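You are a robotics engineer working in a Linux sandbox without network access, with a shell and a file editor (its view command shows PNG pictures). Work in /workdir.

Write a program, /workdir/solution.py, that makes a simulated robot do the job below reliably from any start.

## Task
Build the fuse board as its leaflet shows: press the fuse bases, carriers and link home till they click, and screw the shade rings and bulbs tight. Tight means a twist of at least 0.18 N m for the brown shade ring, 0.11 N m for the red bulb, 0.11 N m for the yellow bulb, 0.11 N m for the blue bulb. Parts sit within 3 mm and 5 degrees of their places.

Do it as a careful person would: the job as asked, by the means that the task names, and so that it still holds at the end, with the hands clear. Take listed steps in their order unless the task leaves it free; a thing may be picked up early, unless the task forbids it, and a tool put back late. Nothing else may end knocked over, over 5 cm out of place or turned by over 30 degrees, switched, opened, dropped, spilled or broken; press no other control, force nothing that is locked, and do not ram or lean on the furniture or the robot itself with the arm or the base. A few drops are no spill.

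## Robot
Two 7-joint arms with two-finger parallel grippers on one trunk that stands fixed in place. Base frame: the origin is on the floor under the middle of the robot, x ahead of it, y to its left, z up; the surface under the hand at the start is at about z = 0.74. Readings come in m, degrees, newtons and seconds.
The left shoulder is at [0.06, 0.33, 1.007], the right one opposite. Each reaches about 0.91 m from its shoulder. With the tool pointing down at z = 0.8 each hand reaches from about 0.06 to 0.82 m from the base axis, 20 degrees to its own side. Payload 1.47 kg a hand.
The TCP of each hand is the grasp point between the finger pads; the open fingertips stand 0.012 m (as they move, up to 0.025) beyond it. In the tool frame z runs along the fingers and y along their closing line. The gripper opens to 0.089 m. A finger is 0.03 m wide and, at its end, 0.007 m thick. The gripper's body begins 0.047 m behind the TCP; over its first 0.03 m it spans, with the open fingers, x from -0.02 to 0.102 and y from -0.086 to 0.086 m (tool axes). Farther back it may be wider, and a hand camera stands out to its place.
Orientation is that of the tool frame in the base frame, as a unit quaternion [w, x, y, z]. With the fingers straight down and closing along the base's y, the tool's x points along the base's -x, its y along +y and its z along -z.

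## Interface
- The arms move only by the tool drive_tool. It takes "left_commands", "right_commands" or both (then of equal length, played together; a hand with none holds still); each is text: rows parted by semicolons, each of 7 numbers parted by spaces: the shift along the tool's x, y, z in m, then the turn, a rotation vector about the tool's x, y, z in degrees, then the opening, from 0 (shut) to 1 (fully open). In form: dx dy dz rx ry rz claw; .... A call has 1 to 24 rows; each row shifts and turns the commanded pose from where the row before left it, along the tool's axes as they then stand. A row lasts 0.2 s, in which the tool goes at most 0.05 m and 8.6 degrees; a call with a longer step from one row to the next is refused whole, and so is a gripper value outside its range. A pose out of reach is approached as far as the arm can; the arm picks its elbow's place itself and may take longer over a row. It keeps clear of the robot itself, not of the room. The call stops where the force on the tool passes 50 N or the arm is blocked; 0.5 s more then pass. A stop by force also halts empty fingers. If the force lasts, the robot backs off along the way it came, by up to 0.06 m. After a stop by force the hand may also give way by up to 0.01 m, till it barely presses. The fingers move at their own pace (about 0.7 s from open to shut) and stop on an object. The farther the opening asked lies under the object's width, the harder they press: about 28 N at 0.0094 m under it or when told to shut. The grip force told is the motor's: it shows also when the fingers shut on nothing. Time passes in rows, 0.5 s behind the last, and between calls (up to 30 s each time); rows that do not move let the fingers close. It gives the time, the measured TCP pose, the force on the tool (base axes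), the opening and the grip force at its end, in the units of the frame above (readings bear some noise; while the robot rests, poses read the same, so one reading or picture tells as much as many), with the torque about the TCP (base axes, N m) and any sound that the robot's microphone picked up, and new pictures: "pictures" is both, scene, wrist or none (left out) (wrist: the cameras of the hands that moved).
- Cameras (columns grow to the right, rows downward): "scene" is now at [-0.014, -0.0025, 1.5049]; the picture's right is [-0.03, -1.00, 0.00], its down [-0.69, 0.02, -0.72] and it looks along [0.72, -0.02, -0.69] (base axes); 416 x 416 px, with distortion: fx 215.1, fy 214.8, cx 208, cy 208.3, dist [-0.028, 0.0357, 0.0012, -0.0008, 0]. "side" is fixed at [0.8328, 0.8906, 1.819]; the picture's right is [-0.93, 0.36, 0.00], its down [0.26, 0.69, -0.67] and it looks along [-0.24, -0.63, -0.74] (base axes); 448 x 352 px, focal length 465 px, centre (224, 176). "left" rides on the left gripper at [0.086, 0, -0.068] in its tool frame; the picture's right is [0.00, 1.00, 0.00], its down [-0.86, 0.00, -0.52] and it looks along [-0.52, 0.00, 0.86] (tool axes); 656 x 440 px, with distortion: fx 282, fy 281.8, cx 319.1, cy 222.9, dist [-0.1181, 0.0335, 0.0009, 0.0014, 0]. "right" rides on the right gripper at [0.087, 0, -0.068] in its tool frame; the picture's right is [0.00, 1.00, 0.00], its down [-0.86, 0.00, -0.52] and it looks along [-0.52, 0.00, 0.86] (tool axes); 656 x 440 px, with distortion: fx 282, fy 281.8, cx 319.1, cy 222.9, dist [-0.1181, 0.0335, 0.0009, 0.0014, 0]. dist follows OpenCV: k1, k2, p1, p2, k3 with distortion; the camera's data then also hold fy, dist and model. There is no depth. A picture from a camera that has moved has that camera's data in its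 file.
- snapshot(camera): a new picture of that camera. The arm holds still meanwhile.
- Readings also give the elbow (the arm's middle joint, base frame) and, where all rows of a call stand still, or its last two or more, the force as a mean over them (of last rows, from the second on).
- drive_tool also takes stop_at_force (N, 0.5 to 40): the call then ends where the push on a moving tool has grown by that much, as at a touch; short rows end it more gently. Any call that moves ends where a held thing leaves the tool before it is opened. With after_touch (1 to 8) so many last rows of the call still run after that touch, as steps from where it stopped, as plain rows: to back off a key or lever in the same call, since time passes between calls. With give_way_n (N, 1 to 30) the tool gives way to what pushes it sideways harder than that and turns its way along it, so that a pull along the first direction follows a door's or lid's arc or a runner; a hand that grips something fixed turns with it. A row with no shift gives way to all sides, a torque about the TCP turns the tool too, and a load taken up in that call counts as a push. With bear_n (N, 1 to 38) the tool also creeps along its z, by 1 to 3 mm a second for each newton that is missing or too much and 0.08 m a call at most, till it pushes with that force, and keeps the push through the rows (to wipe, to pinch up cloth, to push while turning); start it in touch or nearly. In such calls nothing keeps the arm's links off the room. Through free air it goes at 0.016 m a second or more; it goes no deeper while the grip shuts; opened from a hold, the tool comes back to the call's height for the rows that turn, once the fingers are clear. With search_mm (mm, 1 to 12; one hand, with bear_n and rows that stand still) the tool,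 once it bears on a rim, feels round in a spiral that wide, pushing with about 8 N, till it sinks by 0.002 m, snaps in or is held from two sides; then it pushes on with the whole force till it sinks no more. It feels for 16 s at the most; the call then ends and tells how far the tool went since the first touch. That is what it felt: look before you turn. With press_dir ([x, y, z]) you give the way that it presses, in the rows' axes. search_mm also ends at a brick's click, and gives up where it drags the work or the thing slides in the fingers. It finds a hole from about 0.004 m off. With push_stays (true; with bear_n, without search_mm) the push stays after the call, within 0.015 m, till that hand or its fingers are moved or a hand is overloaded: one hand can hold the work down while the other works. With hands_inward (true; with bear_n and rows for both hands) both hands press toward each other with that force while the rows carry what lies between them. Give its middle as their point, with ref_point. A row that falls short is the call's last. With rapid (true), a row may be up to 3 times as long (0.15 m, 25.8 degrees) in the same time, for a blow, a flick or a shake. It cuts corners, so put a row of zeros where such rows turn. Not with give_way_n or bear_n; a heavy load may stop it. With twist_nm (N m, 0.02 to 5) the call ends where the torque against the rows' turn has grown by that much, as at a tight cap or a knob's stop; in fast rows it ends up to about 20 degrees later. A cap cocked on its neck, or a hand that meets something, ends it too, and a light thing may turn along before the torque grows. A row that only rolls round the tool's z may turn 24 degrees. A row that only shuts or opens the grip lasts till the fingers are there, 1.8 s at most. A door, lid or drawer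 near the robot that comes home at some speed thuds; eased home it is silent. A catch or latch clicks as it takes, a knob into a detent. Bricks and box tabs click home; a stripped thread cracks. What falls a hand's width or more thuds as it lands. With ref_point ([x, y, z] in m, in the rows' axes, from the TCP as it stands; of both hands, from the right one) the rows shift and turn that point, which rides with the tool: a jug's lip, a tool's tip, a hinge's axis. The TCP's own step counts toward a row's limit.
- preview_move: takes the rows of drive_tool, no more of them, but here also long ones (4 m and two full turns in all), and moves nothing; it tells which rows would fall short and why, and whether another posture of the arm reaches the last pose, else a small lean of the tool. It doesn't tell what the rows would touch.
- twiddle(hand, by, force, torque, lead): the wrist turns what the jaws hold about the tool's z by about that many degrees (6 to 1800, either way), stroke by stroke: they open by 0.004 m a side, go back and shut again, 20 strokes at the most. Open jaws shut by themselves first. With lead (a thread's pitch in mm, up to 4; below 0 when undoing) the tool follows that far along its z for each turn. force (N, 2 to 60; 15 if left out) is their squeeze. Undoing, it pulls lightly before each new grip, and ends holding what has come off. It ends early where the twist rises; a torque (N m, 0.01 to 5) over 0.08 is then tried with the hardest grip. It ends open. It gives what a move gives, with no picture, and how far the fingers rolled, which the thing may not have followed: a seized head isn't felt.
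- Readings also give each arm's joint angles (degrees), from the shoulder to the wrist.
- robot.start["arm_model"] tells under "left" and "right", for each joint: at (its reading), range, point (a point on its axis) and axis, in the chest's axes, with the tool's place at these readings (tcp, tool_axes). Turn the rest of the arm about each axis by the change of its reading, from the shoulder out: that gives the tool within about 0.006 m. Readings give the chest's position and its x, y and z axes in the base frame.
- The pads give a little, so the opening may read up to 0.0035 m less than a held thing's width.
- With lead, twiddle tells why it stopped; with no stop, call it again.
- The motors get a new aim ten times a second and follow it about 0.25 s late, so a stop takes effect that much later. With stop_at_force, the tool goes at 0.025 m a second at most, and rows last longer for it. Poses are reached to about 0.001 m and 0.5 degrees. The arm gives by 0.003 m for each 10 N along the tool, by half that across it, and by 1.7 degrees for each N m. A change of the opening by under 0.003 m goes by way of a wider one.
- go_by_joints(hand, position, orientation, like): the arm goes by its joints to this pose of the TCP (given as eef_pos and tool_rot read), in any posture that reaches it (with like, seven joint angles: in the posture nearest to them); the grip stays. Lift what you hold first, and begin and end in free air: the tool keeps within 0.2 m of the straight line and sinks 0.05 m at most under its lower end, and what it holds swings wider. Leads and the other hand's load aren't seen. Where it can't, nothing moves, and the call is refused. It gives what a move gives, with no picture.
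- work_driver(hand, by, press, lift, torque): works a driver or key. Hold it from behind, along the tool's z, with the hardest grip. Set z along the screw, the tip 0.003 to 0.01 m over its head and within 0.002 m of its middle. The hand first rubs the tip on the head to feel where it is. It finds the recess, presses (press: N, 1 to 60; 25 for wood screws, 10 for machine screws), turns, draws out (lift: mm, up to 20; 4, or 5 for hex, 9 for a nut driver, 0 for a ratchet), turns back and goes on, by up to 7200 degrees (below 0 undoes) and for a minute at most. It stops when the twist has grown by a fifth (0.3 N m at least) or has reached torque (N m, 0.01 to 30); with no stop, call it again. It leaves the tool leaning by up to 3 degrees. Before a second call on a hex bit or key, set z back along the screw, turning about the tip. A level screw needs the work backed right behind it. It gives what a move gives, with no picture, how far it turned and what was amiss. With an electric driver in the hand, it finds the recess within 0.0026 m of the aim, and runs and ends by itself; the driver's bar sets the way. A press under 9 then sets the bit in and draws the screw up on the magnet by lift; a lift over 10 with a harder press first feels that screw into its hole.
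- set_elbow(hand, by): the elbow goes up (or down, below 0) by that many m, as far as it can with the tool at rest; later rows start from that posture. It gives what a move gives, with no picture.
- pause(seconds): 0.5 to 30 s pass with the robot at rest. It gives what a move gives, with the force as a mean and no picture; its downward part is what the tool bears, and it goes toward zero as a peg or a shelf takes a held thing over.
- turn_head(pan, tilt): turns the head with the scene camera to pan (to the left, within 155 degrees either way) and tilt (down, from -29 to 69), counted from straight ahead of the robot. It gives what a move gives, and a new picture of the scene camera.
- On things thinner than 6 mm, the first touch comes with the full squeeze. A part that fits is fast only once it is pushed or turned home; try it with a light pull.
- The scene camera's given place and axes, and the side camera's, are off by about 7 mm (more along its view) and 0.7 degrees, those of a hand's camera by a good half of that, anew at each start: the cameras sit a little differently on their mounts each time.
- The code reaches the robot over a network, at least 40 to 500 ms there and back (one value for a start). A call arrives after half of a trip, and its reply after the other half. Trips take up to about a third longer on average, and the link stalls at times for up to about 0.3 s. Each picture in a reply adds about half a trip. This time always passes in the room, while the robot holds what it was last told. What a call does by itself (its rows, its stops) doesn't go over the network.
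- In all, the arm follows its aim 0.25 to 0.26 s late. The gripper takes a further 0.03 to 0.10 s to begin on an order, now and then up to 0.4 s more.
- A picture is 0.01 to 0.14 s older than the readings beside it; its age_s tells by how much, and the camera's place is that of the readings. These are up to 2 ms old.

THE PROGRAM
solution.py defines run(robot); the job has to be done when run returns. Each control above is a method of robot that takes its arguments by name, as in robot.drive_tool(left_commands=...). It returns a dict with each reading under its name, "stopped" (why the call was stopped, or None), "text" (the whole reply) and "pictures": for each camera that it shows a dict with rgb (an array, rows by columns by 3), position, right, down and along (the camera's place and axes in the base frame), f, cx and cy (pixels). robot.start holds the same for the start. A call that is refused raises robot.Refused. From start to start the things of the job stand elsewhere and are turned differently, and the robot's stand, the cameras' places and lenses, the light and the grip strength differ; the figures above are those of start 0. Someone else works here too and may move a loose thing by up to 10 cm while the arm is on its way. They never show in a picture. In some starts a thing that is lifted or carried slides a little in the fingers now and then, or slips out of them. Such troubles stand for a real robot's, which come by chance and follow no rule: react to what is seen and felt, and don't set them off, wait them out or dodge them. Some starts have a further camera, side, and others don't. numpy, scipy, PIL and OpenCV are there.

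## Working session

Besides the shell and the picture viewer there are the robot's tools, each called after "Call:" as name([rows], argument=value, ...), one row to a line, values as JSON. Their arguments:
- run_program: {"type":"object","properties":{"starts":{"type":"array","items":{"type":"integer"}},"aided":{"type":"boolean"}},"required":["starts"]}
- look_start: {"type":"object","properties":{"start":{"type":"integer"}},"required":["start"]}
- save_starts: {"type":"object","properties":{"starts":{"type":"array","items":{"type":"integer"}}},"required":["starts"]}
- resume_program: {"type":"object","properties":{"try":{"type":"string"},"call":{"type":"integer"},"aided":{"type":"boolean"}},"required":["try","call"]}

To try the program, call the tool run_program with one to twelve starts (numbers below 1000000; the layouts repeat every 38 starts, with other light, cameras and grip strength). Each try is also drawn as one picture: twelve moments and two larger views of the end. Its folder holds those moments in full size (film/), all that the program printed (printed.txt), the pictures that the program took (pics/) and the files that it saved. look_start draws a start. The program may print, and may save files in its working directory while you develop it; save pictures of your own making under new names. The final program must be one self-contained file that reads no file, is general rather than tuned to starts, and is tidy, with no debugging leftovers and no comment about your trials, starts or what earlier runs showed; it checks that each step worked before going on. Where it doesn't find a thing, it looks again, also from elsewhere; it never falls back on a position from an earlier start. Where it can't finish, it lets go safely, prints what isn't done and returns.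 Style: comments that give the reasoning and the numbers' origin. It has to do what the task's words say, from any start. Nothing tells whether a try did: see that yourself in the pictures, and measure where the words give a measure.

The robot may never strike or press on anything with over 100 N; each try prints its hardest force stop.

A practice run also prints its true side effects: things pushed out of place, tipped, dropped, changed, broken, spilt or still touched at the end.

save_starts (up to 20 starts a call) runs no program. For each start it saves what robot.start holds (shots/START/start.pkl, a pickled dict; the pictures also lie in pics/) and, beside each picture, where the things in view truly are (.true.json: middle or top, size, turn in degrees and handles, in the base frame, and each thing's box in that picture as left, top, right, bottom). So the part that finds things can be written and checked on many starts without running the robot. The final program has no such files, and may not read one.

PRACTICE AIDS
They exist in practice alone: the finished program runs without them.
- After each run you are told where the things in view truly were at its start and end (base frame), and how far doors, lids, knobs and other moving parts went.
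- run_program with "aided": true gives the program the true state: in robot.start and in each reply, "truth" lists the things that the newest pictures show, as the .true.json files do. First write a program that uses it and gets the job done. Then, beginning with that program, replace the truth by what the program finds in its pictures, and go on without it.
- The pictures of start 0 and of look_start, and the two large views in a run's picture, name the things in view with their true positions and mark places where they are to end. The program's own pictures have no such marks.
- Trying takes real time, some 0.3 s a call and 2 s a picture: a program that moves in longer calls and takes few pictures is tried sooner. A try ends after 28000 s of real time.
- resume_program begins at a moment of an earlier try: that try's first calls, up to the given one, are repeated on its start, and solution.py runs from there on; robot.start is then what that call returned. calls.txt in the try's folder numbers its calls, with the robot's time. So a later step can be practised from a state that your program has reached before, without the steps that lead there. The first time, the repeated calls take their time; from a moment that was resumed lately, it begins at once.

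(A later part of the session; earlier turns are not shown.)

Call:
run_program(starts=[17,22,23,24,25,26,27,28,29], aided=true)

```text
start 17: the program ran to its end; ended at 1531 s after 807 calls; force stops 0; side effects: none; picture: runs/028_start17/film.png
truly, at the start (base frame, m): cream lamp dome middle [0.406, 0.152, 0.752], turned 44.0 degrees; cream lamp dome middle [0.597, -0.235, 0.764], turned 7.0 degrees; cream lamp dome middle [0.406, -0.235, 0.752], turned -84.0 degrees; large fuse base middle [0.513, 0.4, 0.767], turned 165.0 degrees; large fuse carrier middle [0.736, -0.043, 0.771], turned 173.0 degrees; brown shade ring middle [0.583, -0.41, 0.746], turned -92.0 degrees; red bulb middle [0.742, -0.373, 0.777], turned -32.0 degrees; medium fuse base middle [0.589, 0.269, 0.765], turned 99.0 degrees; medium fuse carrier middle [0.667, 0.446, 0.768], turned 90.0 degrees; brown shade ring middle [0.446, -0.406, 0.746], turned 28.0 degrees; yellow bulb middle [0.713, -0.306, 0.792], turned 90.0 degrees; small fuse base middle [0.422, 0.404, 0.758], turned 35.0 degrees; small fuse carrier middle [0.723, 0.298, 0.764], turned -101.0 degrees; brown shade ring middle [0.553, -0.309, 0.758], turned 82.0 degrees; blue bulb middle [0.502, -0.156, 0.789], turned 170.0 degrees; black neutral link middle [0.726, 0.337, 0.772], turned -90.0 degrees
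truly, at the end (base frame, m): cream lamp dome middle [0.64, 0.16, 0.794], turned 21.0 degrees; cream lamp dome middle [0.638, 0.073, 0.794], turned 158.0 degrees; cream lamp dome middle [0.637, -0.014, 0.794], turned -172.0 degrees; large fuse base middle [0.539, 0.16, 0.797], turned -90.0 degrees; large fuse carrier middle [0.539, 0.16, 0.819], turned 90.0 degrees; brown shade ring middle [0.638, 0.073, 0.812], turned 108.0 degrees; red bulb middle [0.639, 0.16, 0.839], turned -36.0 degrees; medium fuse base middle [0.538, 0.073, 0.795], turned 90.0 degrees; medium fuse carrier middle [0.539, 0.073, 0.815], turned 90.0 degrees; brown shade ring middle [0.638, -0.014, 0.812], turned 153.0 degrees; yellow bulb middle [0.638, 0.073, 0.839], turned -72.0 degrees; small fuse base middle [0.538, -0.014, 0.793], turned -90.0 degrees; small fuse carrier middle [0.538, -0.014, 0.811], turned -90.0 degrees; brown shade ring middle [0.639, 0.16, 0.812], turned 105.0 degrees; blue bulb middle [0.638, -0.014, 0.839], turned -119.0 degrees; black neutral link middle [0.538, -0.073, 0.806], turned -90.0 degrees
fast 16 calls 802 cpu 79 MB 322 troubles 0

start 22: the program ran to its end; ended at 1480 s after 754 calls; force stops 0; side effects: none; picture: runs/028_start22/film.png
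truly, at the start (base frame, m): cream lamp dome middle [0.402, -0.199, 0.752], turned 103.0 degrees; cream lamp dome middle [0.553, -0.332, 0.764], turned 90.0 degrees; cream lamp dome middle [0.737, -0.49, 0.752], turned -15.0 degrees; large fuse base middle [0.737, -0.032, 0.767], turned 179.0 degrees; large fuse carrier middle [0.409, 0.161, 0.759], turned 88.0 degrees; brown shade ring middle [0.544, -0.258, 0.758], turned -9.0 degrees; red bulb middle [0.651, -0.382, 0.789], turned 165.0 degrees; medium fuse base middle [0.427, -0.081, 0.762], turned -99.0 degrees; medium fuse carrier middle [0.689, 0.304, 0.771], turned 94.0 degrees; brown shade ring middle [0.431, -0.342, 0.755], turned -143.0 degrees; yellow bulb middle [0.736, -0.188, 0.789], turned -178.0 degrees; small fuse base middle [0.489, 0.3, 0.763], turned 95.0 degrees; small fuse carrier middle [0.608, 0.269, 0.764], turned -56.0 degrees; brown shade ring middle [0.415, -0.504, 0.746], turned 138.0 degrees; blue bulb middle [0.612, -0.466, 0.777], turned 114.0 degrees; black neutral link middle [0.695, 0.185, 0.763], turned 33.0 degrees
truly, at the end (base frame, m): cream lamp dome middle [0.638, 0.06, 0.794], turned 57.0 degrees; cream lamp dome middle [0.638, -0.027, 0.794], turned 48.0 degrees; cream lamp dome middle [0.637, -0.113, 0.794], turned 32.0 degrees; large fuse base middle [0.538, 0.061, 0.797], turned -90.0 degrees; large fuse carrier middle [0.538, 0.061, 0.819], turned 90.0 degrees; brown shade ring middle [0.638, 0.06, 0.812], turned 17.0 degrees; red bulb middle [0.638, 0.06, 0.839], turned -65.0 degrees; medium fuse base middle [0.538, -0.026, 0.795], turned 90.0 degrees; medium fuse carrier middle [0.538, -0.026, 0.815], turned 90.0 degrees; brown shade ring middle [0.638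, -0.027, 0.812], turned -17.0 degrees; yellow bulb middle [0.638, -0.027, 0.839], turned 11.0 degrees; small fuse base middle [0.537, -0.113, 0.793], turned 90.0 degrees; small fuse carrier middle [0.538, -0.113, 0.811], turned 90.0 degrees; brown shade ring middle [0.637, -0.114, 0.812], turned -37.0 degrees; blue bulb middle [0.637, -0.114, 0.839], turned 170.0 degrees; black neutral link middle [0.537, -0.172, 0.806], turned 90.0 degrees
fast 16 calls 754 cpu 83 MB 324 troubles 0

start 23: the program ran to its end; ended at 1671 s after 798 calls; force stops 0; side effects: none; picture: runs/028_start23/film.png
truly, at the start (base frame, m): cream lamp dome middle [0.403, -0.273, 0.752], turned -80.0 degrees; cream lamp dome middle [0.519, -0.256, 0.764], turned -31.0 degrees; cream lamp dome middle [0.469, -0.362, 0.764], turned -163.0 degrees; large fuse base middle [0.561, 0.321, 0.767], turned 120.0 degrees; large fuse carrier middle [0.638, 0.22, 0.773], turned -90.0 degrees; brown shade ring middle [0.429, -0.047, 0.754], turned 21.0 degrees; red bulb middle [0.661, -0.21, 0.789], turned -34.0 degrees; medium fuse base middle [0.401, 0.027, 0.753], turned 91.0 degrees; medium fuse carrier middle [0.729, 0.166, 0.766], turned 91.0 degrees; brown shade ring middle [0.341, -0.15, 0.746], turned 154.0 degrees; yellow bulb middle [0.622, -0.373, 0.789], turned 73.0 degrees; small fuse base middle [0.415, 0.327, 0.757], turned 65.0 degrees; small fuse carrier middle [0.7, 0.244, 0.764], turned 86.0 degrees; brown shade ring middle [0.64, -0.284, 0.758], turned 11.0 degrees; blue bulb middle [0.575, -0.455, 0.777], turned -138.0 degrees; black neutral link middle [0.407, 0.186, 0.751], turned 6.0 degrees
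truly, at the end (base frame, m): cream lamp dome middle [0.637, 0.024, 0.794], turned -161.0 degrees; cream lamp dome middle [0.637, 0.111, 0.794], turned 89.0 degrees; cream lamp dome middle [0.637, -0.064, 0.794], turned 131.0 degrees; large fuse base middle [0.537, 0.11, 0.797], turned 90.0 degrees; large fuse carrier middle [0.537, 0.11, 0.819], turned -90.0 degrees; brown shade ring middle [0.637, 0.11, 0.812], turned -59.0 degrees; red bulb middle [0.637, 0.11, 0.839], turned 107.0 degrees; medium fuse base middle [0.537, 0.023, 0.795], turned 90.0 degrees; medium fuse carrier middle [0.537, 0.023, 0.815], turned -90.0 degrees; brown shade ring middle [0.637, 0.023, 0.812], turned -11.0 degrees; yellow bulb middle [0.637, 0.023, 0.839], turned -146.0 degrees; small fuse base middle [0.537, -0.064, 0.793], turned 90.0 degrees; small fuse carrier middle [0.537, -0.064, 0.811], turned -90.0 degrees; brown shade ring middle [0.637, -0.064, 0.812], turned 166.0 degrees; blue bulb middle [0.637, -0.064, 0.839], turned -132.0 degrees; black neutral link middle [0.537, -0.123, 0.806], turned 90.0 degrees
fast 16 calls 797 cpu 99 MB 324 troubles 1

start 24: the program ran to its end; ended at 1393 s after 751 calls; force stops 0; side effects: none; picture: runs/028_start24/film.png
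truly, at the start (base frame, m): cream lamp dome middle [0.56, -0.219, 0.764], turned -74.0 degrees; cream lamp dome middle [0.425, -0.27, 0.759], turned 4.0 degrees; cream lamp dome middle [0.444, -0.168, 0.764], turned -140.0 degrees; large fuse base middle [0.496, 0.327, 0.767], turned -88.0 degrees; large fuse carrier middle [0.638, 0.27, 0.773], turned -90.0 degrees; brown shade ring middle [0.648, -0.226, 0.758], turned -134.0 degrees; red bulb middle [0.552, -0.405, 0.777], turned -165.0 degrees; medium fuse base middle [0.512, 0.254, 0.765], turned -105.0 degrees; medium fuse carrier middle [0.615, 0.341, 0.767], turned -24.0 degrees; brown shade ring middle [0.341, 0.004, 0.746], turned -80.0 degrees; yellow bulb middle [0.652, -0.145, 0.789], turned -105.0 degrees; small fuse base middle [0.704, 0.413, 0.763], turned -10.0 degrees; small fuse carrier middle [0.741, 0.232, 0.766], turned 9.0 degrees; brown shade ring middle [0.329, -0.244, 0.746], turned -66.0 degrees; blue bulb middle [0.741, 0.007, 0.789], turned -89.0 degrees; black neutral link middle [0.726, 0.337, 0.772], turned -90.0 degrees
truly, at the end (base frame, m): cream lamp dome middle [0.638, 0.071, 0.794], turned -154.0 degrees; cream lamp dome middle [0.637, -0.016, 0.794], turned 179.0 degrees; cream lamp dome middle [0.637, 0.16, 0.794], turned 175.0 degrees; large fuse base middle [0.538, 0.159, 0.797], turned -90.0 degrees; large fuse carrier middle [0.538, 0.159, 0.819], turned -90.0 degrees; brown shade ring middle [0.637, 0.072, 0.812], turned 123.0 degrees; red bulb middle [0.638, 0.159, 0.839], turned -110.0 degrees; medium fuse base middle [0.537, 0.072, 0.795], turned 90.0 degrees; medium fuse carrier middle [0.538, 0.072, 0.815], turned 90.0 degrees; brown shade ring middle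 [0.638, 0.159, 0.812], turned 149.0 degrees; yellow bulb middle [0.637, 0.072, 0.839], turned -14.0 degrees; small fuse base middle [0.537, -0.015, 0.793], turned 90.0 degrees; small fuse carrier middle [0.538, -0.015, 0.811], turned -90.0 degrees; brown shade ring middle [0.637, -0.015, 0.812], turned 156.0 degrees; blue bulb middle [0.637, -0.015, 0.839], turned 136.0 degrees; black neutral link middle [0.537, -0.074, 0.806], turned -90.0 degrees
fast 16 calls 749 cpu 66 MB 322 troubles 0

start 25: the program ran to its end; ended at 1693 s after 862 calls; force stops 1, the hardest at 50 N; side effects: none; picture: runs/028_start25/film.png
truly, at the start (base frame, m): cream lamp dome middle [0.43, -0.11, 0.76], turned -20.0 degrees; cream lamp dome middle [0.543, -0.229, 0.764], turned 15.0 degrees; cream lamp dome middle [0.401, -0.2, 0.752], turned -42.0 degrees; large fuse base middle [0.515, 0.218, 0.767], turned -64.0 degrees; large fuse carrier middle [0.638, 0.22, 0.773], turned -90.0 degrees; brown shade ring middle [0.508, -0.398, 0.758], turned -98.0 degrees; red bulb middle [0.747, -0.385, 0.789], turned -1.0 degrees; medium fuse base middle [0.421, 0.013, 0.76], turned -141.0 degrees; medium fuse carrier middle [0.405, 0.149, 0.759], turned 80.0 degrees; brown shade ring middle [0.605, -0.314, 0.758], turned -74.0 degrees; yellow bulb middle [0.398, -0.32, 0.777], turned 15.0 degrees; small fuse base middle [0.418, 0.294, 0.753], turned -77.0 degrees; small fuse carrier middle [0.579, 0.337, 0.764], turned -169.0 degrees; brown shade ring middle [0.586, -0.413, 0.753], turned 11.0 degrees; blue bulb middle [0.746, -0.151, 0.789], turned -43.0 degrees; black neutral link middle [0.752, 0.266, 0.769], turned -180.0 degrees
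truly, at the end (base frame, m): cream lamp dome middle [0.641, 0.107, 0.794], turned 108.0 degrees; cream lamp dome middle [0.642, 0.02, 0.794], turned -57.0 degrees; cream lamp dome middle [0.641, -0.067, 0.794], turned -100.0 degrees; large fuse base middle [0.541, 0.107, 0.797], turned -90.0 degrees; large fuse carrier middle [0.542, 0.107, 0.819], turned -90.0 degrees; brown shade ring middle [0.641, 0.02, 0.812], turned 96.0 degrees; red bulb middle [0.641, 0.107, 0.839], turned -107.0 degrees; medium fuse base middle [0.541, 0.02, 0.795], turned 91.0 degrees; medium fuse carrier middle [0.542, 0.02, 0.815], turned -89.0 degrees; brown shade ring middle [0.641, 0.107, 0.812], turned 131.0 degrees; yellow bulb middle [0.641, 0.02, 0.839], turned -161.0 degrees; small fuse base middle [0.542, -0.067, 0.793], turned -90.0 degrees; small fuse carrier middle [0.542, -0.067, 0.811], turned -90.0 degrees; brown shade ring middle [0.642, -0.067, 0.812], turned 169.0 degrees; blue bulb middle [0.642, -0.067, 0.839], turned 162.0 degrees; black neutral link middle [0.542, -0.126, 0.806], turned 90.0 degrees
fast 16 calls 862 cpu 117 MB 327 troubles 4

start 26: the program ran to its end; ended at 2744 s after 1296 calls; force stops 2, the hardest at 64 N; side effects: none; picture: runs/028_start26/film.png
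truly, at the start (base frame, m): cream lamp dome middle [0.399, 0.076, 0.752], turned -101.0 degrees; cream lamp dome middle [0.407, -0.167, 0.752], turned 103.0 degrees; cream lamp dome middle [0.45, -0.415, 0.758], turned 133.0 degrees; large fuse base middle [0.513, 0.287, 0.767], turned -90.0 degrees; large fuse carrier middle [0.635, 0.303, 0.773], turned -138.0 degrees; brown shade ring middle [0.597, -0.455, 0.746], turned -83.0 degrees; red bulb middle [0.571, -0.21, 0.789], turned -58.0 degrees; medium fuse base middle [0.436, 0.16, 0.763], turned 20.0 degrees; medium fuse carrier middle [0.528, 0.209, 0.771], turned 1.0 degrees; brown shade ring middle [0.447, -0.256, 0.758], turned -176.0 degrees; yellow bulb middle [0.643, -0.2, 0.789], turned 13.0 degrees; small fuse base middle [0.499, 0.348, 0.763], turned 118.0 degrees; small fuse carrier middle [0.742, 0.271, 0.768], turned 163.0 degrees; brown shade ring middle [0.545, -0.333, 0.758], turned -79.0 degrees; blue bulb middle [0.732, -0.058, 0.789], turned 47.0 degrees; black neutral link middle [0.41, 0.297, 0.751], turned -122.0 degrees
truly, at the end (base frame, m): cream lamp dome middle [0.327, 0.097, 0.752], turned -55.0 degrees; cream lamp dome middle [0.292, -0.146, 0.752], turned 170.0 degrees; cream lamp dome middle [0.443, -0.47, 0.752], turned 105.0 degrees; large fuse base middle [0.547, 0.056, 0.797], turned -96.0 degrees; large fuse carrier middle [0.653, 0.262, 0.768], turned -125.0 degrees; brown shade ring middle [0.606, -0.483, 0.746], turned -116.0 degrees; red bulb middle [0.552, -0.314, 0.772], turned 41.0 degrees; medium fuse base middle [0.537, -0.031, 0.795], turned -96.0 degrees; medium fuse carrier middle [0.575, 0.163, 0.766], turned 179.0 degrees; brown shade ring middle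 [0.419, -0.295, 0.758], turned 175.0 degrees; yellow bulb middle [0.618, -0.28, 0.772], turned 18.0 degrees; small fuse base middle [0.527, -0.117, 0.793], turned -96.0 degrees; small fuse carrier middle [0.768, 0.201, 0.767], turned 174.0 degrees; brown shade ring middle [0.514, -0.379, 0.758], turned -84.0 degrees; blue bulb middle [0.715, -0.081, 0.772], turned -1.0 degrees; black neutral link middle [0.539, -0.12, 0.822], turned 90.0 degrees
fast 3 calls 1294 cpu 1372 MB 348 troubles 5

start 27: the program ran to its end; ended at 1461 s after 783 calls; force stops 0; side effects: none; picture: runs/028_start27/film.png
truly, at the start (base frame, m): cream lamp dome middle [0.465, -0.002, 0.752], turned 14.0 degrees; cream lamp dome middle [0.456, -0.168, 0.752], turned 129.0 degrees; cream lamp dome middle [0.548, -0.404, 0.764], turned 90.0 degrees; large fuse base middle [0.563, 0.237, 0.767], turned -90.0 degrees; large fuse carrier middle [0.776, 0.138, 0.771], turned 1.0 degrees; brown shade ring middle [0.477, -0.508, 0.746], turned -176.0 degrees; red bulb middle [0.653, -0.403, 0.789], turned -77.0 degrees; medium fuse base middle [0.543, 0.153, 0.765], turned 84.0 degrees; medium fuse carrier middle [0.756, 0.297, 0.771], turned -60.0 degrees; brown shade ring middle [0.354, -0.393, 0.746], turned -71.0 degrees; yellow bulb middle [0.687, -0.305, 0.789], turned -95.0 degrees; small fuse base middle [0.459, 0.15, 0.751], turned -137.0 degrees; small fuse carrier middle [0.644, 0.324, 0.764], turned 96.0 degrees; brown shade ring middle [0.331, -0.233, 0.746], turned 161.0 degrees; blue bulb middle [0.657, -0.495, 0.777], turned 71.0 degrees; black neutral link middle [0.801, 0.028, 0.77], turned -177.0 degrees
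truly, at the end (base frame, m): cream lamp dome middle [0.689, 0.061, 0.794], turned -109.0 degrees; cream lamp dome middle [0.689, -0.027, 0.794], turned -133.0 degrees; cream lamp dome middle [0.69, -0.114, 0.794], turned 10.0 degrees; large fuse base middle [0.59, 0.06, 0.797], turned -90.0 degrees; large fuse carrier middle [0.59, 0.06, 0.819], turned -90.0 degrees; brown shade ring middle [0.689, -0.114, 0.812], turned 0.0 degrees; red bulb middle [0.69, 0.06, 0.839], turned 162.0 degrees; medium fuse base middle [0.59, -0.027, 0.795], turned 90.0 degrees; medium fuse carrier middle [0.59, -0.027, 0.815], turned -90.0 degrees; brown shade ring middle [0.69, -0.027, 0.812], turned 116.0 degrees; yellow bulb middle [0.69, -0.027, 0.839], turned 27.0 degrees; small fuse base middle [0.589, -0.114, 0.793], turned 90.0 degrees; small fuse carrier middle [0.59, -0.114, 0.811], turned 90.0 degrees; brown shade ring middle [0.69, 0.06, 0.812], turned 109.0 degrees; blue bulb middle [0.689, -0.114, 0.839], turned 57.0 degrees; black neutral link middle [0.589, -0.173, 0.806], turned 90.0 degrees
fast 16 calls 782 cpu 68 MB 326 troubles 0

start 28: the program ran to its end; ended at 1427 s after 762 calls; force stops 0; side effects: none; picture: runs/028_start28/film.png
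truly, at the start (base frame, m): cream lamp dome middle [0.702, -0.432, 0.752], turned -142.0 degrees; cream lamp dome middle [0.543, -0.236, 0.764], turned -7.0 degrees; cream lamp dome middle [0.456, -0.348, 0.764], turned 127.0 degrees; large fuse base middle [0.406, 0.238, 0.755], turned 176.0 degrees; large fuse carrier middle [0.731, 0.171, 0.771], turned 178.0 degrees; brown shade ring middle [0.375, -0.013, 0.746], turned 156.0 degrees; red bulb middle [0.747, -0.039, 0.789], turned -92.0 degrees; medium fuse base middle [0.529, 0.227, 0.765], turned 81.0 degrees; medium fuse carrier middle [0.416, 0.37, 0.759], turned 77.0 degrees; brown shade ring middle [0.577, -0.317, 0.758], turned 151.0 degrees; yellow bulb middle [0.713, -0.356, 0.792], turned 90.0 degrees; small fuse base middle [0.511, 0.316, 0.763], turned -177.0 degrees; small fuse carrier middle [0.727, 0.293, 0.773], turned -92.0 degrees; brown shade ring middle [0.486, -0.449, 0.746], turned 111.0 degrees; blue bulb middle [0.645, -0.462, 0.759], turned -32.0 degrees; black neutral link middle [0.66, 0.195, 0.763], turned 135.0 degrees
truly, at the end (base frame, m): cream lamp dome middle [0.638, -0.064, 0.794], turned -137.0 degrees; cream lamp dome middle [0.64, 0.11, 0.794], turned -89.0 degrees; cream lamp dome middle [0.639, 0.023, 0.794], turned 33.0 degrees; large fuse base middle [0.539, 0.11, 0.797], turned 90.0 degrees; large fuse carrier middle [0.54, 0.11, 0.819], turned -90.0 degrees; brown shade ring middle [0.639, 0.11, 0.812], turned 31.0 degrees; red bulb middle [0.639, 0.11, 0.839], turned 122.0 degrees; medium fuse base middle [0.539, 0.023, 0.795], turned 89.0 degrees; medium fuse carrier middle [0.539, 0.023, 0.815], turned -91.0 degrees; brown shade ring middle [0.639,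 0.023, 0.812], turned 141.0 degrees; yellow bulb middle [0.639, 0.023, 0.839], turned 108.0 degrees; small fuse base middle [0.538, -0.064, 0.793], turned 90.0 degrees; small fuse carrier middle [0.539, -0.064, 0.811], turned -90.0 degrees; brown shade ring middle [0.638, -0.064, 0.812], turned -57.0 degrees; blue bulb middle [0.638, -0.064, 0.839], turned 90.0 degrees; black neutral link middle [0.538, -0.123, 0.806], turned 90.0 degrees
fast 16 calls 762 cpu 84 MB 322 troubles 1

start 29: the program ran to its end; ended at 1603 s after 832 calls; force stops 0; side effects: none; picture: runs/028_start29/film.png
truly, at the start (base frame, m): cream lamp dome middle [0.434, -0.238, 0.761], turned 39.0 degrees; cream lamp dome middle [0.553, -0.282, 0.764], turned 90.0 degrees; cream lamp dome middle [0.578, -0.381, 0.764], turned 89.0 degrees; large fuse base middle [0.504, 0.231, 0.767], turned 21.0 degrees; large fuse carrier middle [0.419, 0.065, 0.759], turned -13.0 degrees; brown shade ring middle [0.73, -0.091, 0.758], turned -153.0 degrees; red bulb middle [0.636, -0.303, 0.789], turned -87.0 degrees; medium fuse base middle [0.609, 0.34, 0.765], turned -179.0 degrees; medium fuse carrier middle [0.682, 0.363, 0.771], turned -158.0 degrees; brown shade ring middle [0.631, -0.216, 0.758], turned 32.0 degrees; yellow bulb middle [0.716, -0.432, 0.76], turned -147.0 degrees; small fuse base middle [0.472, 0.357, 0.763], turned 74.0 degrees; small fuse carrier middle [0.738, 0.166, 0.764], turned 118.0 degrees; brown shade ring middle [0.499, -0.449, 0.746], turned 113.0 degrees; blue bulb middle [0.419, -0.066, 0.777], turned -130.0 degrees; black neutral link middle [0.429, 0.275, 0.752], turned -9.0 degrees
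truly, at the end (base frame, m): cream lamp dome middle [0.64, 0.11, 0.794], turned 170.0 degrees; cream lamp dome middle [0.639, 0.023, 0.794], turned -7.0 degrees; cream lamp dome middle [0.639, -0.065, 0.794], turned 30.0 degrees; large fuse base middle [0.54, 0.11, 0.797], turned -90.0 degrees; large fuse carrier middle [0.54, 0.11, 0.819], turned -90.0 degrees; brown shade ring middle [0.64, 0.109, 0.812], turned -114.0 degrees; red bulb middle [0.64, 0.109, 0.839], turned 42.0 degrees; medium fuse base middle [0.539, 0.023, 0.795], turned 90.0 degrees; medium fuse carrier middle [0.54, 0.023, 0.815], turned -90.0 degrees; brown shade ring middle [0.639, 0.022, 0.812], turned 40.0 degrees; yellow bulb middle [0.639, 0.022, 0.839], turned 105.0 degrees; small fuse base middle [0.539, -0.064, 0.793], turned 90.0 degrees; small fuse carrier middle [0.54, -0.064, 0.811], turned -90.0 degrees; brown shade ring middle [0.639, -0.065, 0.812], turned -111.0 degrees; blue bulb middle [0.639, -0.065, 0.839], turned -63.0 degrees; black neutral link middle [0.539, -0.123, 0.806], turned -90.0 degrees
fast 16 calls 831 cpu 102 MB 324 troubles 1
```

```bash
cd /workdir; cat > tmp/tr.sh <<'E'
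for d in runs/$1_start*; do echo "== $d $(grep -c ' move ' $d/notes.txt) moves"; grep -E "PRINT|HEARD|STOP|REFUSED|press_home|replan| gone " $d/notes.txt | grep -v "PRINT fast" | cut -c1-130 | uniq -c | head -${2:-12}; done
E
bash tmp/tr.sh 028
```

```text
== runs/028_start17 18 moves
      2 179 REFUSED go_by_joints it found no way there; nothing moved
      2 635 REFUSED go_by_joints it found no way there; nothing moved
      1 637 REFUSED go_by_joints it found no way there; nothing moved
== runs/028_start22 18 moves
== runs/028_start23 20 moves
      1 264 HEARD heard: pop
      1 PRINT Trying again: the small fuse carrier has slid too far in the fingers
      1 267 replan True 14.10
      1 268 REFUSED go_by_joints it found no way there; nothing moved
      1 280 press_home large fuse carrier True [ 0.81  0.74 -7.59]
== runs/028_start24 17 moves
      1 195 press_home large fuse base False [ 1.03  0.78 -8.14]
      1 205 REFUSED go_by_joints it found no way there; nothing moved
      1 583 REFUSED go_by_joints it found no way there; nothing moved
== runs/028_start25 22 moves
      1 156 STOP go_by_joints stopped (right hand): the force on the tool passed its limit at 50 N (the readings are from after the stop);
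      1 PRINT Trying again: the right arm did not get through
      1 157 HEARD heard: pop
      1 180 press_home medium fuse base True [ 0.51 -0.17 -7.4 ]
      1 PRINT Trying again: the large fuse carrier slipped out of the fingers
      1 PRINT Trying again: the fingers did not get hold of the medium fuse carrier
      1 PRINT Trying again: the shade ring is not where it was
      1 514 gone yellow bulb
== runs/028_start26 8 moves
      1 146 STOP go_by_joints stopped (right hand): the force on the tool passed its limit at 52 N (the readings are from after the stop);
      1 PRINT Trying again: the right arm did not get through
      1 148 STOP go_by_joints stopped (right hand): the force on the tool passed its limit at 64 N (the readings are from after the stop);
      1 PRINT Trying again: the right arm did not get through
      1 PRINT Trying again: the neutral link is not where it was
      1 PRINT Trying again: the right arm did not get through
      1 156 STOP go_by_joints stopped (right hand): the held thing left the tool; the commanded pose is now the measured one
      1 PRINT Trying again: the right arm did not get through
      1 169 gone medium fuse carrier
      1 200 gone red bulb
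      1 200 gone yellow bulb
      1 200 gone lamp dome
== runs/028_start27 17 moves
      1 239 REFUSED go_by_joints it found no way there; nothing moved
      1 263 press_home small fuse base False [ 0.69 -0.03 -7.68]
== runs/028_start28 19 moves
      1 PRINT Trying again: the shade ring is not where it was
== runs/028_start29 19 moves
      1 PRINT Trying again: the medium fuse carrier slipped out of the fingers
      1 722 REFUSED go_by_joints it found no way there; nothing moved
```

```bash
cd /workdir; for s in 25 26; do echo == $s; grep -vE "^80 found" runs/028_start$s/notes.txt | awk '$1+0>=135 && $1+0<=182 || /PRINT/' | cut -c1-200 | head -24; done; grep -A1 -E "^(15[0-8]) " runs/028_start25/replies.txt | cut -c1-250 | grep -v '^--'; echo;  grep -A1 -E "^(14[0-9]|15[0-7]) " runs/028_start26/replies.txt | cut -c1-250 | grep -v '^--'
```

```text
== 25
136 board 0.97 [ 0.47 -0.26  0.  ] -0.00
136 seat 0.75 [-0.02 -0.02  0.45] 0.31
136 move small fuse base right 56.00 29.84 60.00 True 10.40 0.00
141 confirm 0.72 (1.09 0.55)
144 gap 0.00
150 grip 0.71 [ 0.14  0.03 -0.4 ] [-0.02 -0.15  0.02]
152 down [-0.54  1.6  -0.03]
154 move small fuse base left 56.00 0.00 0.00 False 0.01 0.00
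156 STOP go_by_joints stopped (right hand): the force on the tool passed its limit at 50 N (the readings are from after the stop); the commanded pose is now the measured one
PRINT Trying again: the right arm did not get through
156 move small fuse base left 56.00 0.00 0.00 False 0.01 0.00
157 HEARD heard: pop
162 confirm 0.64 (1.02 0.45)
165 gap 0.10
169 grip 0.69 [-0.04 -0.01  1.14] [ 0.01 -0.39 -0.01]
171 lowered [ 0.37 -0.12  9.51] [0.9 1.5 1.3]
172 searched [ 2.57 -3.52  0.51] True
177 board 0.80 [ 2.29 -3.11  0.  ] 0.30
177 seat 0.72 [-0.01  0.02  0.37] 0.27
180 press_home medium fuse base True [ 0.51 -0.17 -7.4 ]
181 move neutral link left 33.80 8.71 30.00 False 3.93 0.00
PRINT Trying again: the large fuse carrier slipped out of the fingers
PRINT Trying again: the fingers did not get hold of the medium fuse carrier
PRINT Trying again: the shade ring is not where it was
== 26
136 lowered [ 0.63 -0.15  1.67] [0.6 0.6 0.6]
137 pressed 18 [538.  -64.  814.2] True [ 0.6 -0.3  1.2]
142 board 0.75 [ 0.1  -0.07  0.  ] -0.13
142 seat 0.74 [-0.01  0.02  0.27] 0.24
142 move neutral link right 33.80 4.84 100.00 True 14.74 0.00
146 STOP go_by_joints stopped (right hand): the force on the tool passed its limit at 52 N (the readings are from after the stop); the commanded pose is now the measured one
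PRINT Trying again: the right arm did not get through
146 move neutral link right 33.80 4.84 100.00 True 14.74 0.00
148 STOP go_by_joints stopped (right hand): the force on the tool passed its limit at 64 N (the readings are from after the stop); the commanded pose is now the measured one
PRINT Trying again: the right arm did not get through
148 move neutral link right 33.80 4.84 100.00 True 14.74 0.00
153 confirm 0.03 (0.00 0.00)
PRINT Trying again: the neutral link is not where it was
PRINT Trying again: the right arm did not get through
156 STOP go_by_joints stopped (right hand): the held thing left the tool; the commanded pose is now the measured one
PRINT Trying again: the right arm did not get through
169 gone medium fuse carrier
169 found neutral link 0.70 [342.32 317.97 751.44] 104.47
169 move neutral link right 52.00 5.17 100.00 True 13.39 0.00
176 confirm 0.53 (0.85 0.05)
179 gap 0.30
PRINT One picture left out: no clear way for the right arm
PRINT One picture left out: the left arm did not get through
PRINT Traceback (most recent call last):
150 snapshot {'camera': 'right'} taken
151 drive_tool {'stop_at_force': 4} time_s: 287.8 | right joints allow a turn about the tool's z of: [70.0, -330.0]
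      way [ -0.06  -0.4  -25.27] n 1 err [0.76 0.3  0.17] [-0.04 -0.12  0.07] F [-0.6  0.9 -0.1] T [ 0.02 -0.01  0.01] gap 56.0
152 drive_tool {'stop_at_force': 2.5} time_s: 290.9 | right joints allow a turn about the tool's z of: [70.0, -330.0] | stopped in row 12 (right hand): the force on the tool changed by as much as was asked; the commanded pose now lies on the row's li
      way [ -0.76  -0.3  -25.17] n 1 err [-0.54  1.6  19.97] [ 0.01 -0.15 -0.02] F [0.  0.6 0.2] T [ 0.01 -0.02 -0.01] gap 56.0
153 drive_tool {} time_s: 292.1 | right joints allow a turn about the tool's z of: [70.0, -330.0]
      way [0. 0. 0.] n 1 err [-0.1  0.   0. ] [-0.09  0.05 -0.05] F [-1.2 -0.5  0.5] T [-0.01  0.01 -0.03] gap 62.6
154 drive_tool {} time_s: 293.8 | right joints allow a turn about the tool's z of: [70.0, -330.0]
      way [-21.7   37.61  24.8 ] n 1 err [-0.3  -1.61  0.5 ] [-0. -0.  0.] F [ 0.6 -0.1  0.6] T [-0.02  0.02  0.04] gap 62.6
155 go_by_joints {'hand': 'right'} time_s: 295.3
156 go_by_joints {'hand': 'right'} time_s: 297.0 | stops so far: 1, the hardest at 50 N | stopped (right hand): the force on the tool passed its limit at 50 N (the readings are from after the stop); the commanded pose is now the measured one
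157 go_by_joints {'hand': 'right'} time_s: 299.5 | heard: pop | stops so far: 1, the hardest at 50 N
158 go_by_joints {'hand': 'right'} time_s: 301.6 | stops so far: 1, the hardest at 50 N
159 drive_tool {} time_s: 302.8 | left joints allow a turn about the tool's z of: [170.0, -250.0] | stops so far: 1, the hardest at 50 N

140 go_by_joints {'hand': 'left'} time_s: 239.7
141 pause {'seconds': 0.5} time_s: 240.8
142 snapshot {'camera': 'left'} taken
143 go_by_joints {'hand': 'left'} time_s: 246.8
144 drive_tool {} time_s: 248.0 | right joints allow a turn about the tool's z of: [210.0, -210.0]
      way [-0.25  0.3  -0.03] n 1 err [ 0.05 -0.3   0.03] [-0.13  0.25 -0.04] F [-1.1  0.8 -0.6] T [-0.03 -0.03  0.02] gap 40.6
145 go_by_joints {'hand': 'right'} time_s: 251.3
146 go_by_joints {'hand': 'right'} time_s: 252.5 | stops so far: 1, the hardest at 52 N | stopped (right hand): the force on the tool passed its limit at 52 N (the readings are from after the stop); the commanded pose is now the measured one
147 drive_tool {} time_s: 256.3 | right joints allow a turn about the tool's z of: [190.0, -180.0] | stops so far: 1, the hardest at 52 N
      way [0. 0. 0.] n 1 err [ 0.3 -1.3  0.1] [ 0.04 -0.11 -0.11] F [-0.3  1.3  4.5] T [ 0.03  0.04 -0.03] gap 42.6
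148 go_by_joints {'hand': 'right'} time_s: 257.6 | stops so far: 2, the hardest at 64 N | stopped (right hand): the force on the tool passed its limit at 64 N (the readings are from after the stop); the commanded pose is now the measured one
149 drive_tool {} time_s: 261.9 | right joints allow a turn about the tool's z of: [190.0, -180.0] | stops so far: 2, the hardest at 64 N
      way [0. 0. 0.] n 1 err [16.  -7.2  7.9] [ 2.3   0.89 -1.07] F [ 1.2 -0.5  2.9] T [0.   0.   0.02] gap 41.2
150 go_by_joints {'hand': 'right'} time_s: 262.8 | stops so far: 2, the hardest at 64 N
151 go_by_joints {'hand': 'right'} time_s: 264.0 | stops so far: 2, the hardest at 64 N
152 pause {'seconds': 0.5} time_s: 265.1 | stops so far: 2, the hardest at 64 N
153 snapshot {'camera': 'right'} taken
154 go_by_joints {'hand': 'right'} time_s: 266.4 | stops so far: 2, the hardest at 64 N
155 go_by_joints {'hand': 'right'} time_s: 267.8 | stops so far: 2, the hardest at 64 N
156 go_by_joints {'hand': 'right'} time_s: 269.1 | stops so far: 2, the hardest at 64 N | stopped (right hand): the held thing left the tool; the commanded pose is now the measured one
157 go_by_joints {'hand': 'right'} time_s: 272.2 | stops so far: 2, the hardest at 64 N
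158 go_by_joints {'hand': 'left'} time_s: 274.2 | stops so far: 2, the hardest at 64 N
```

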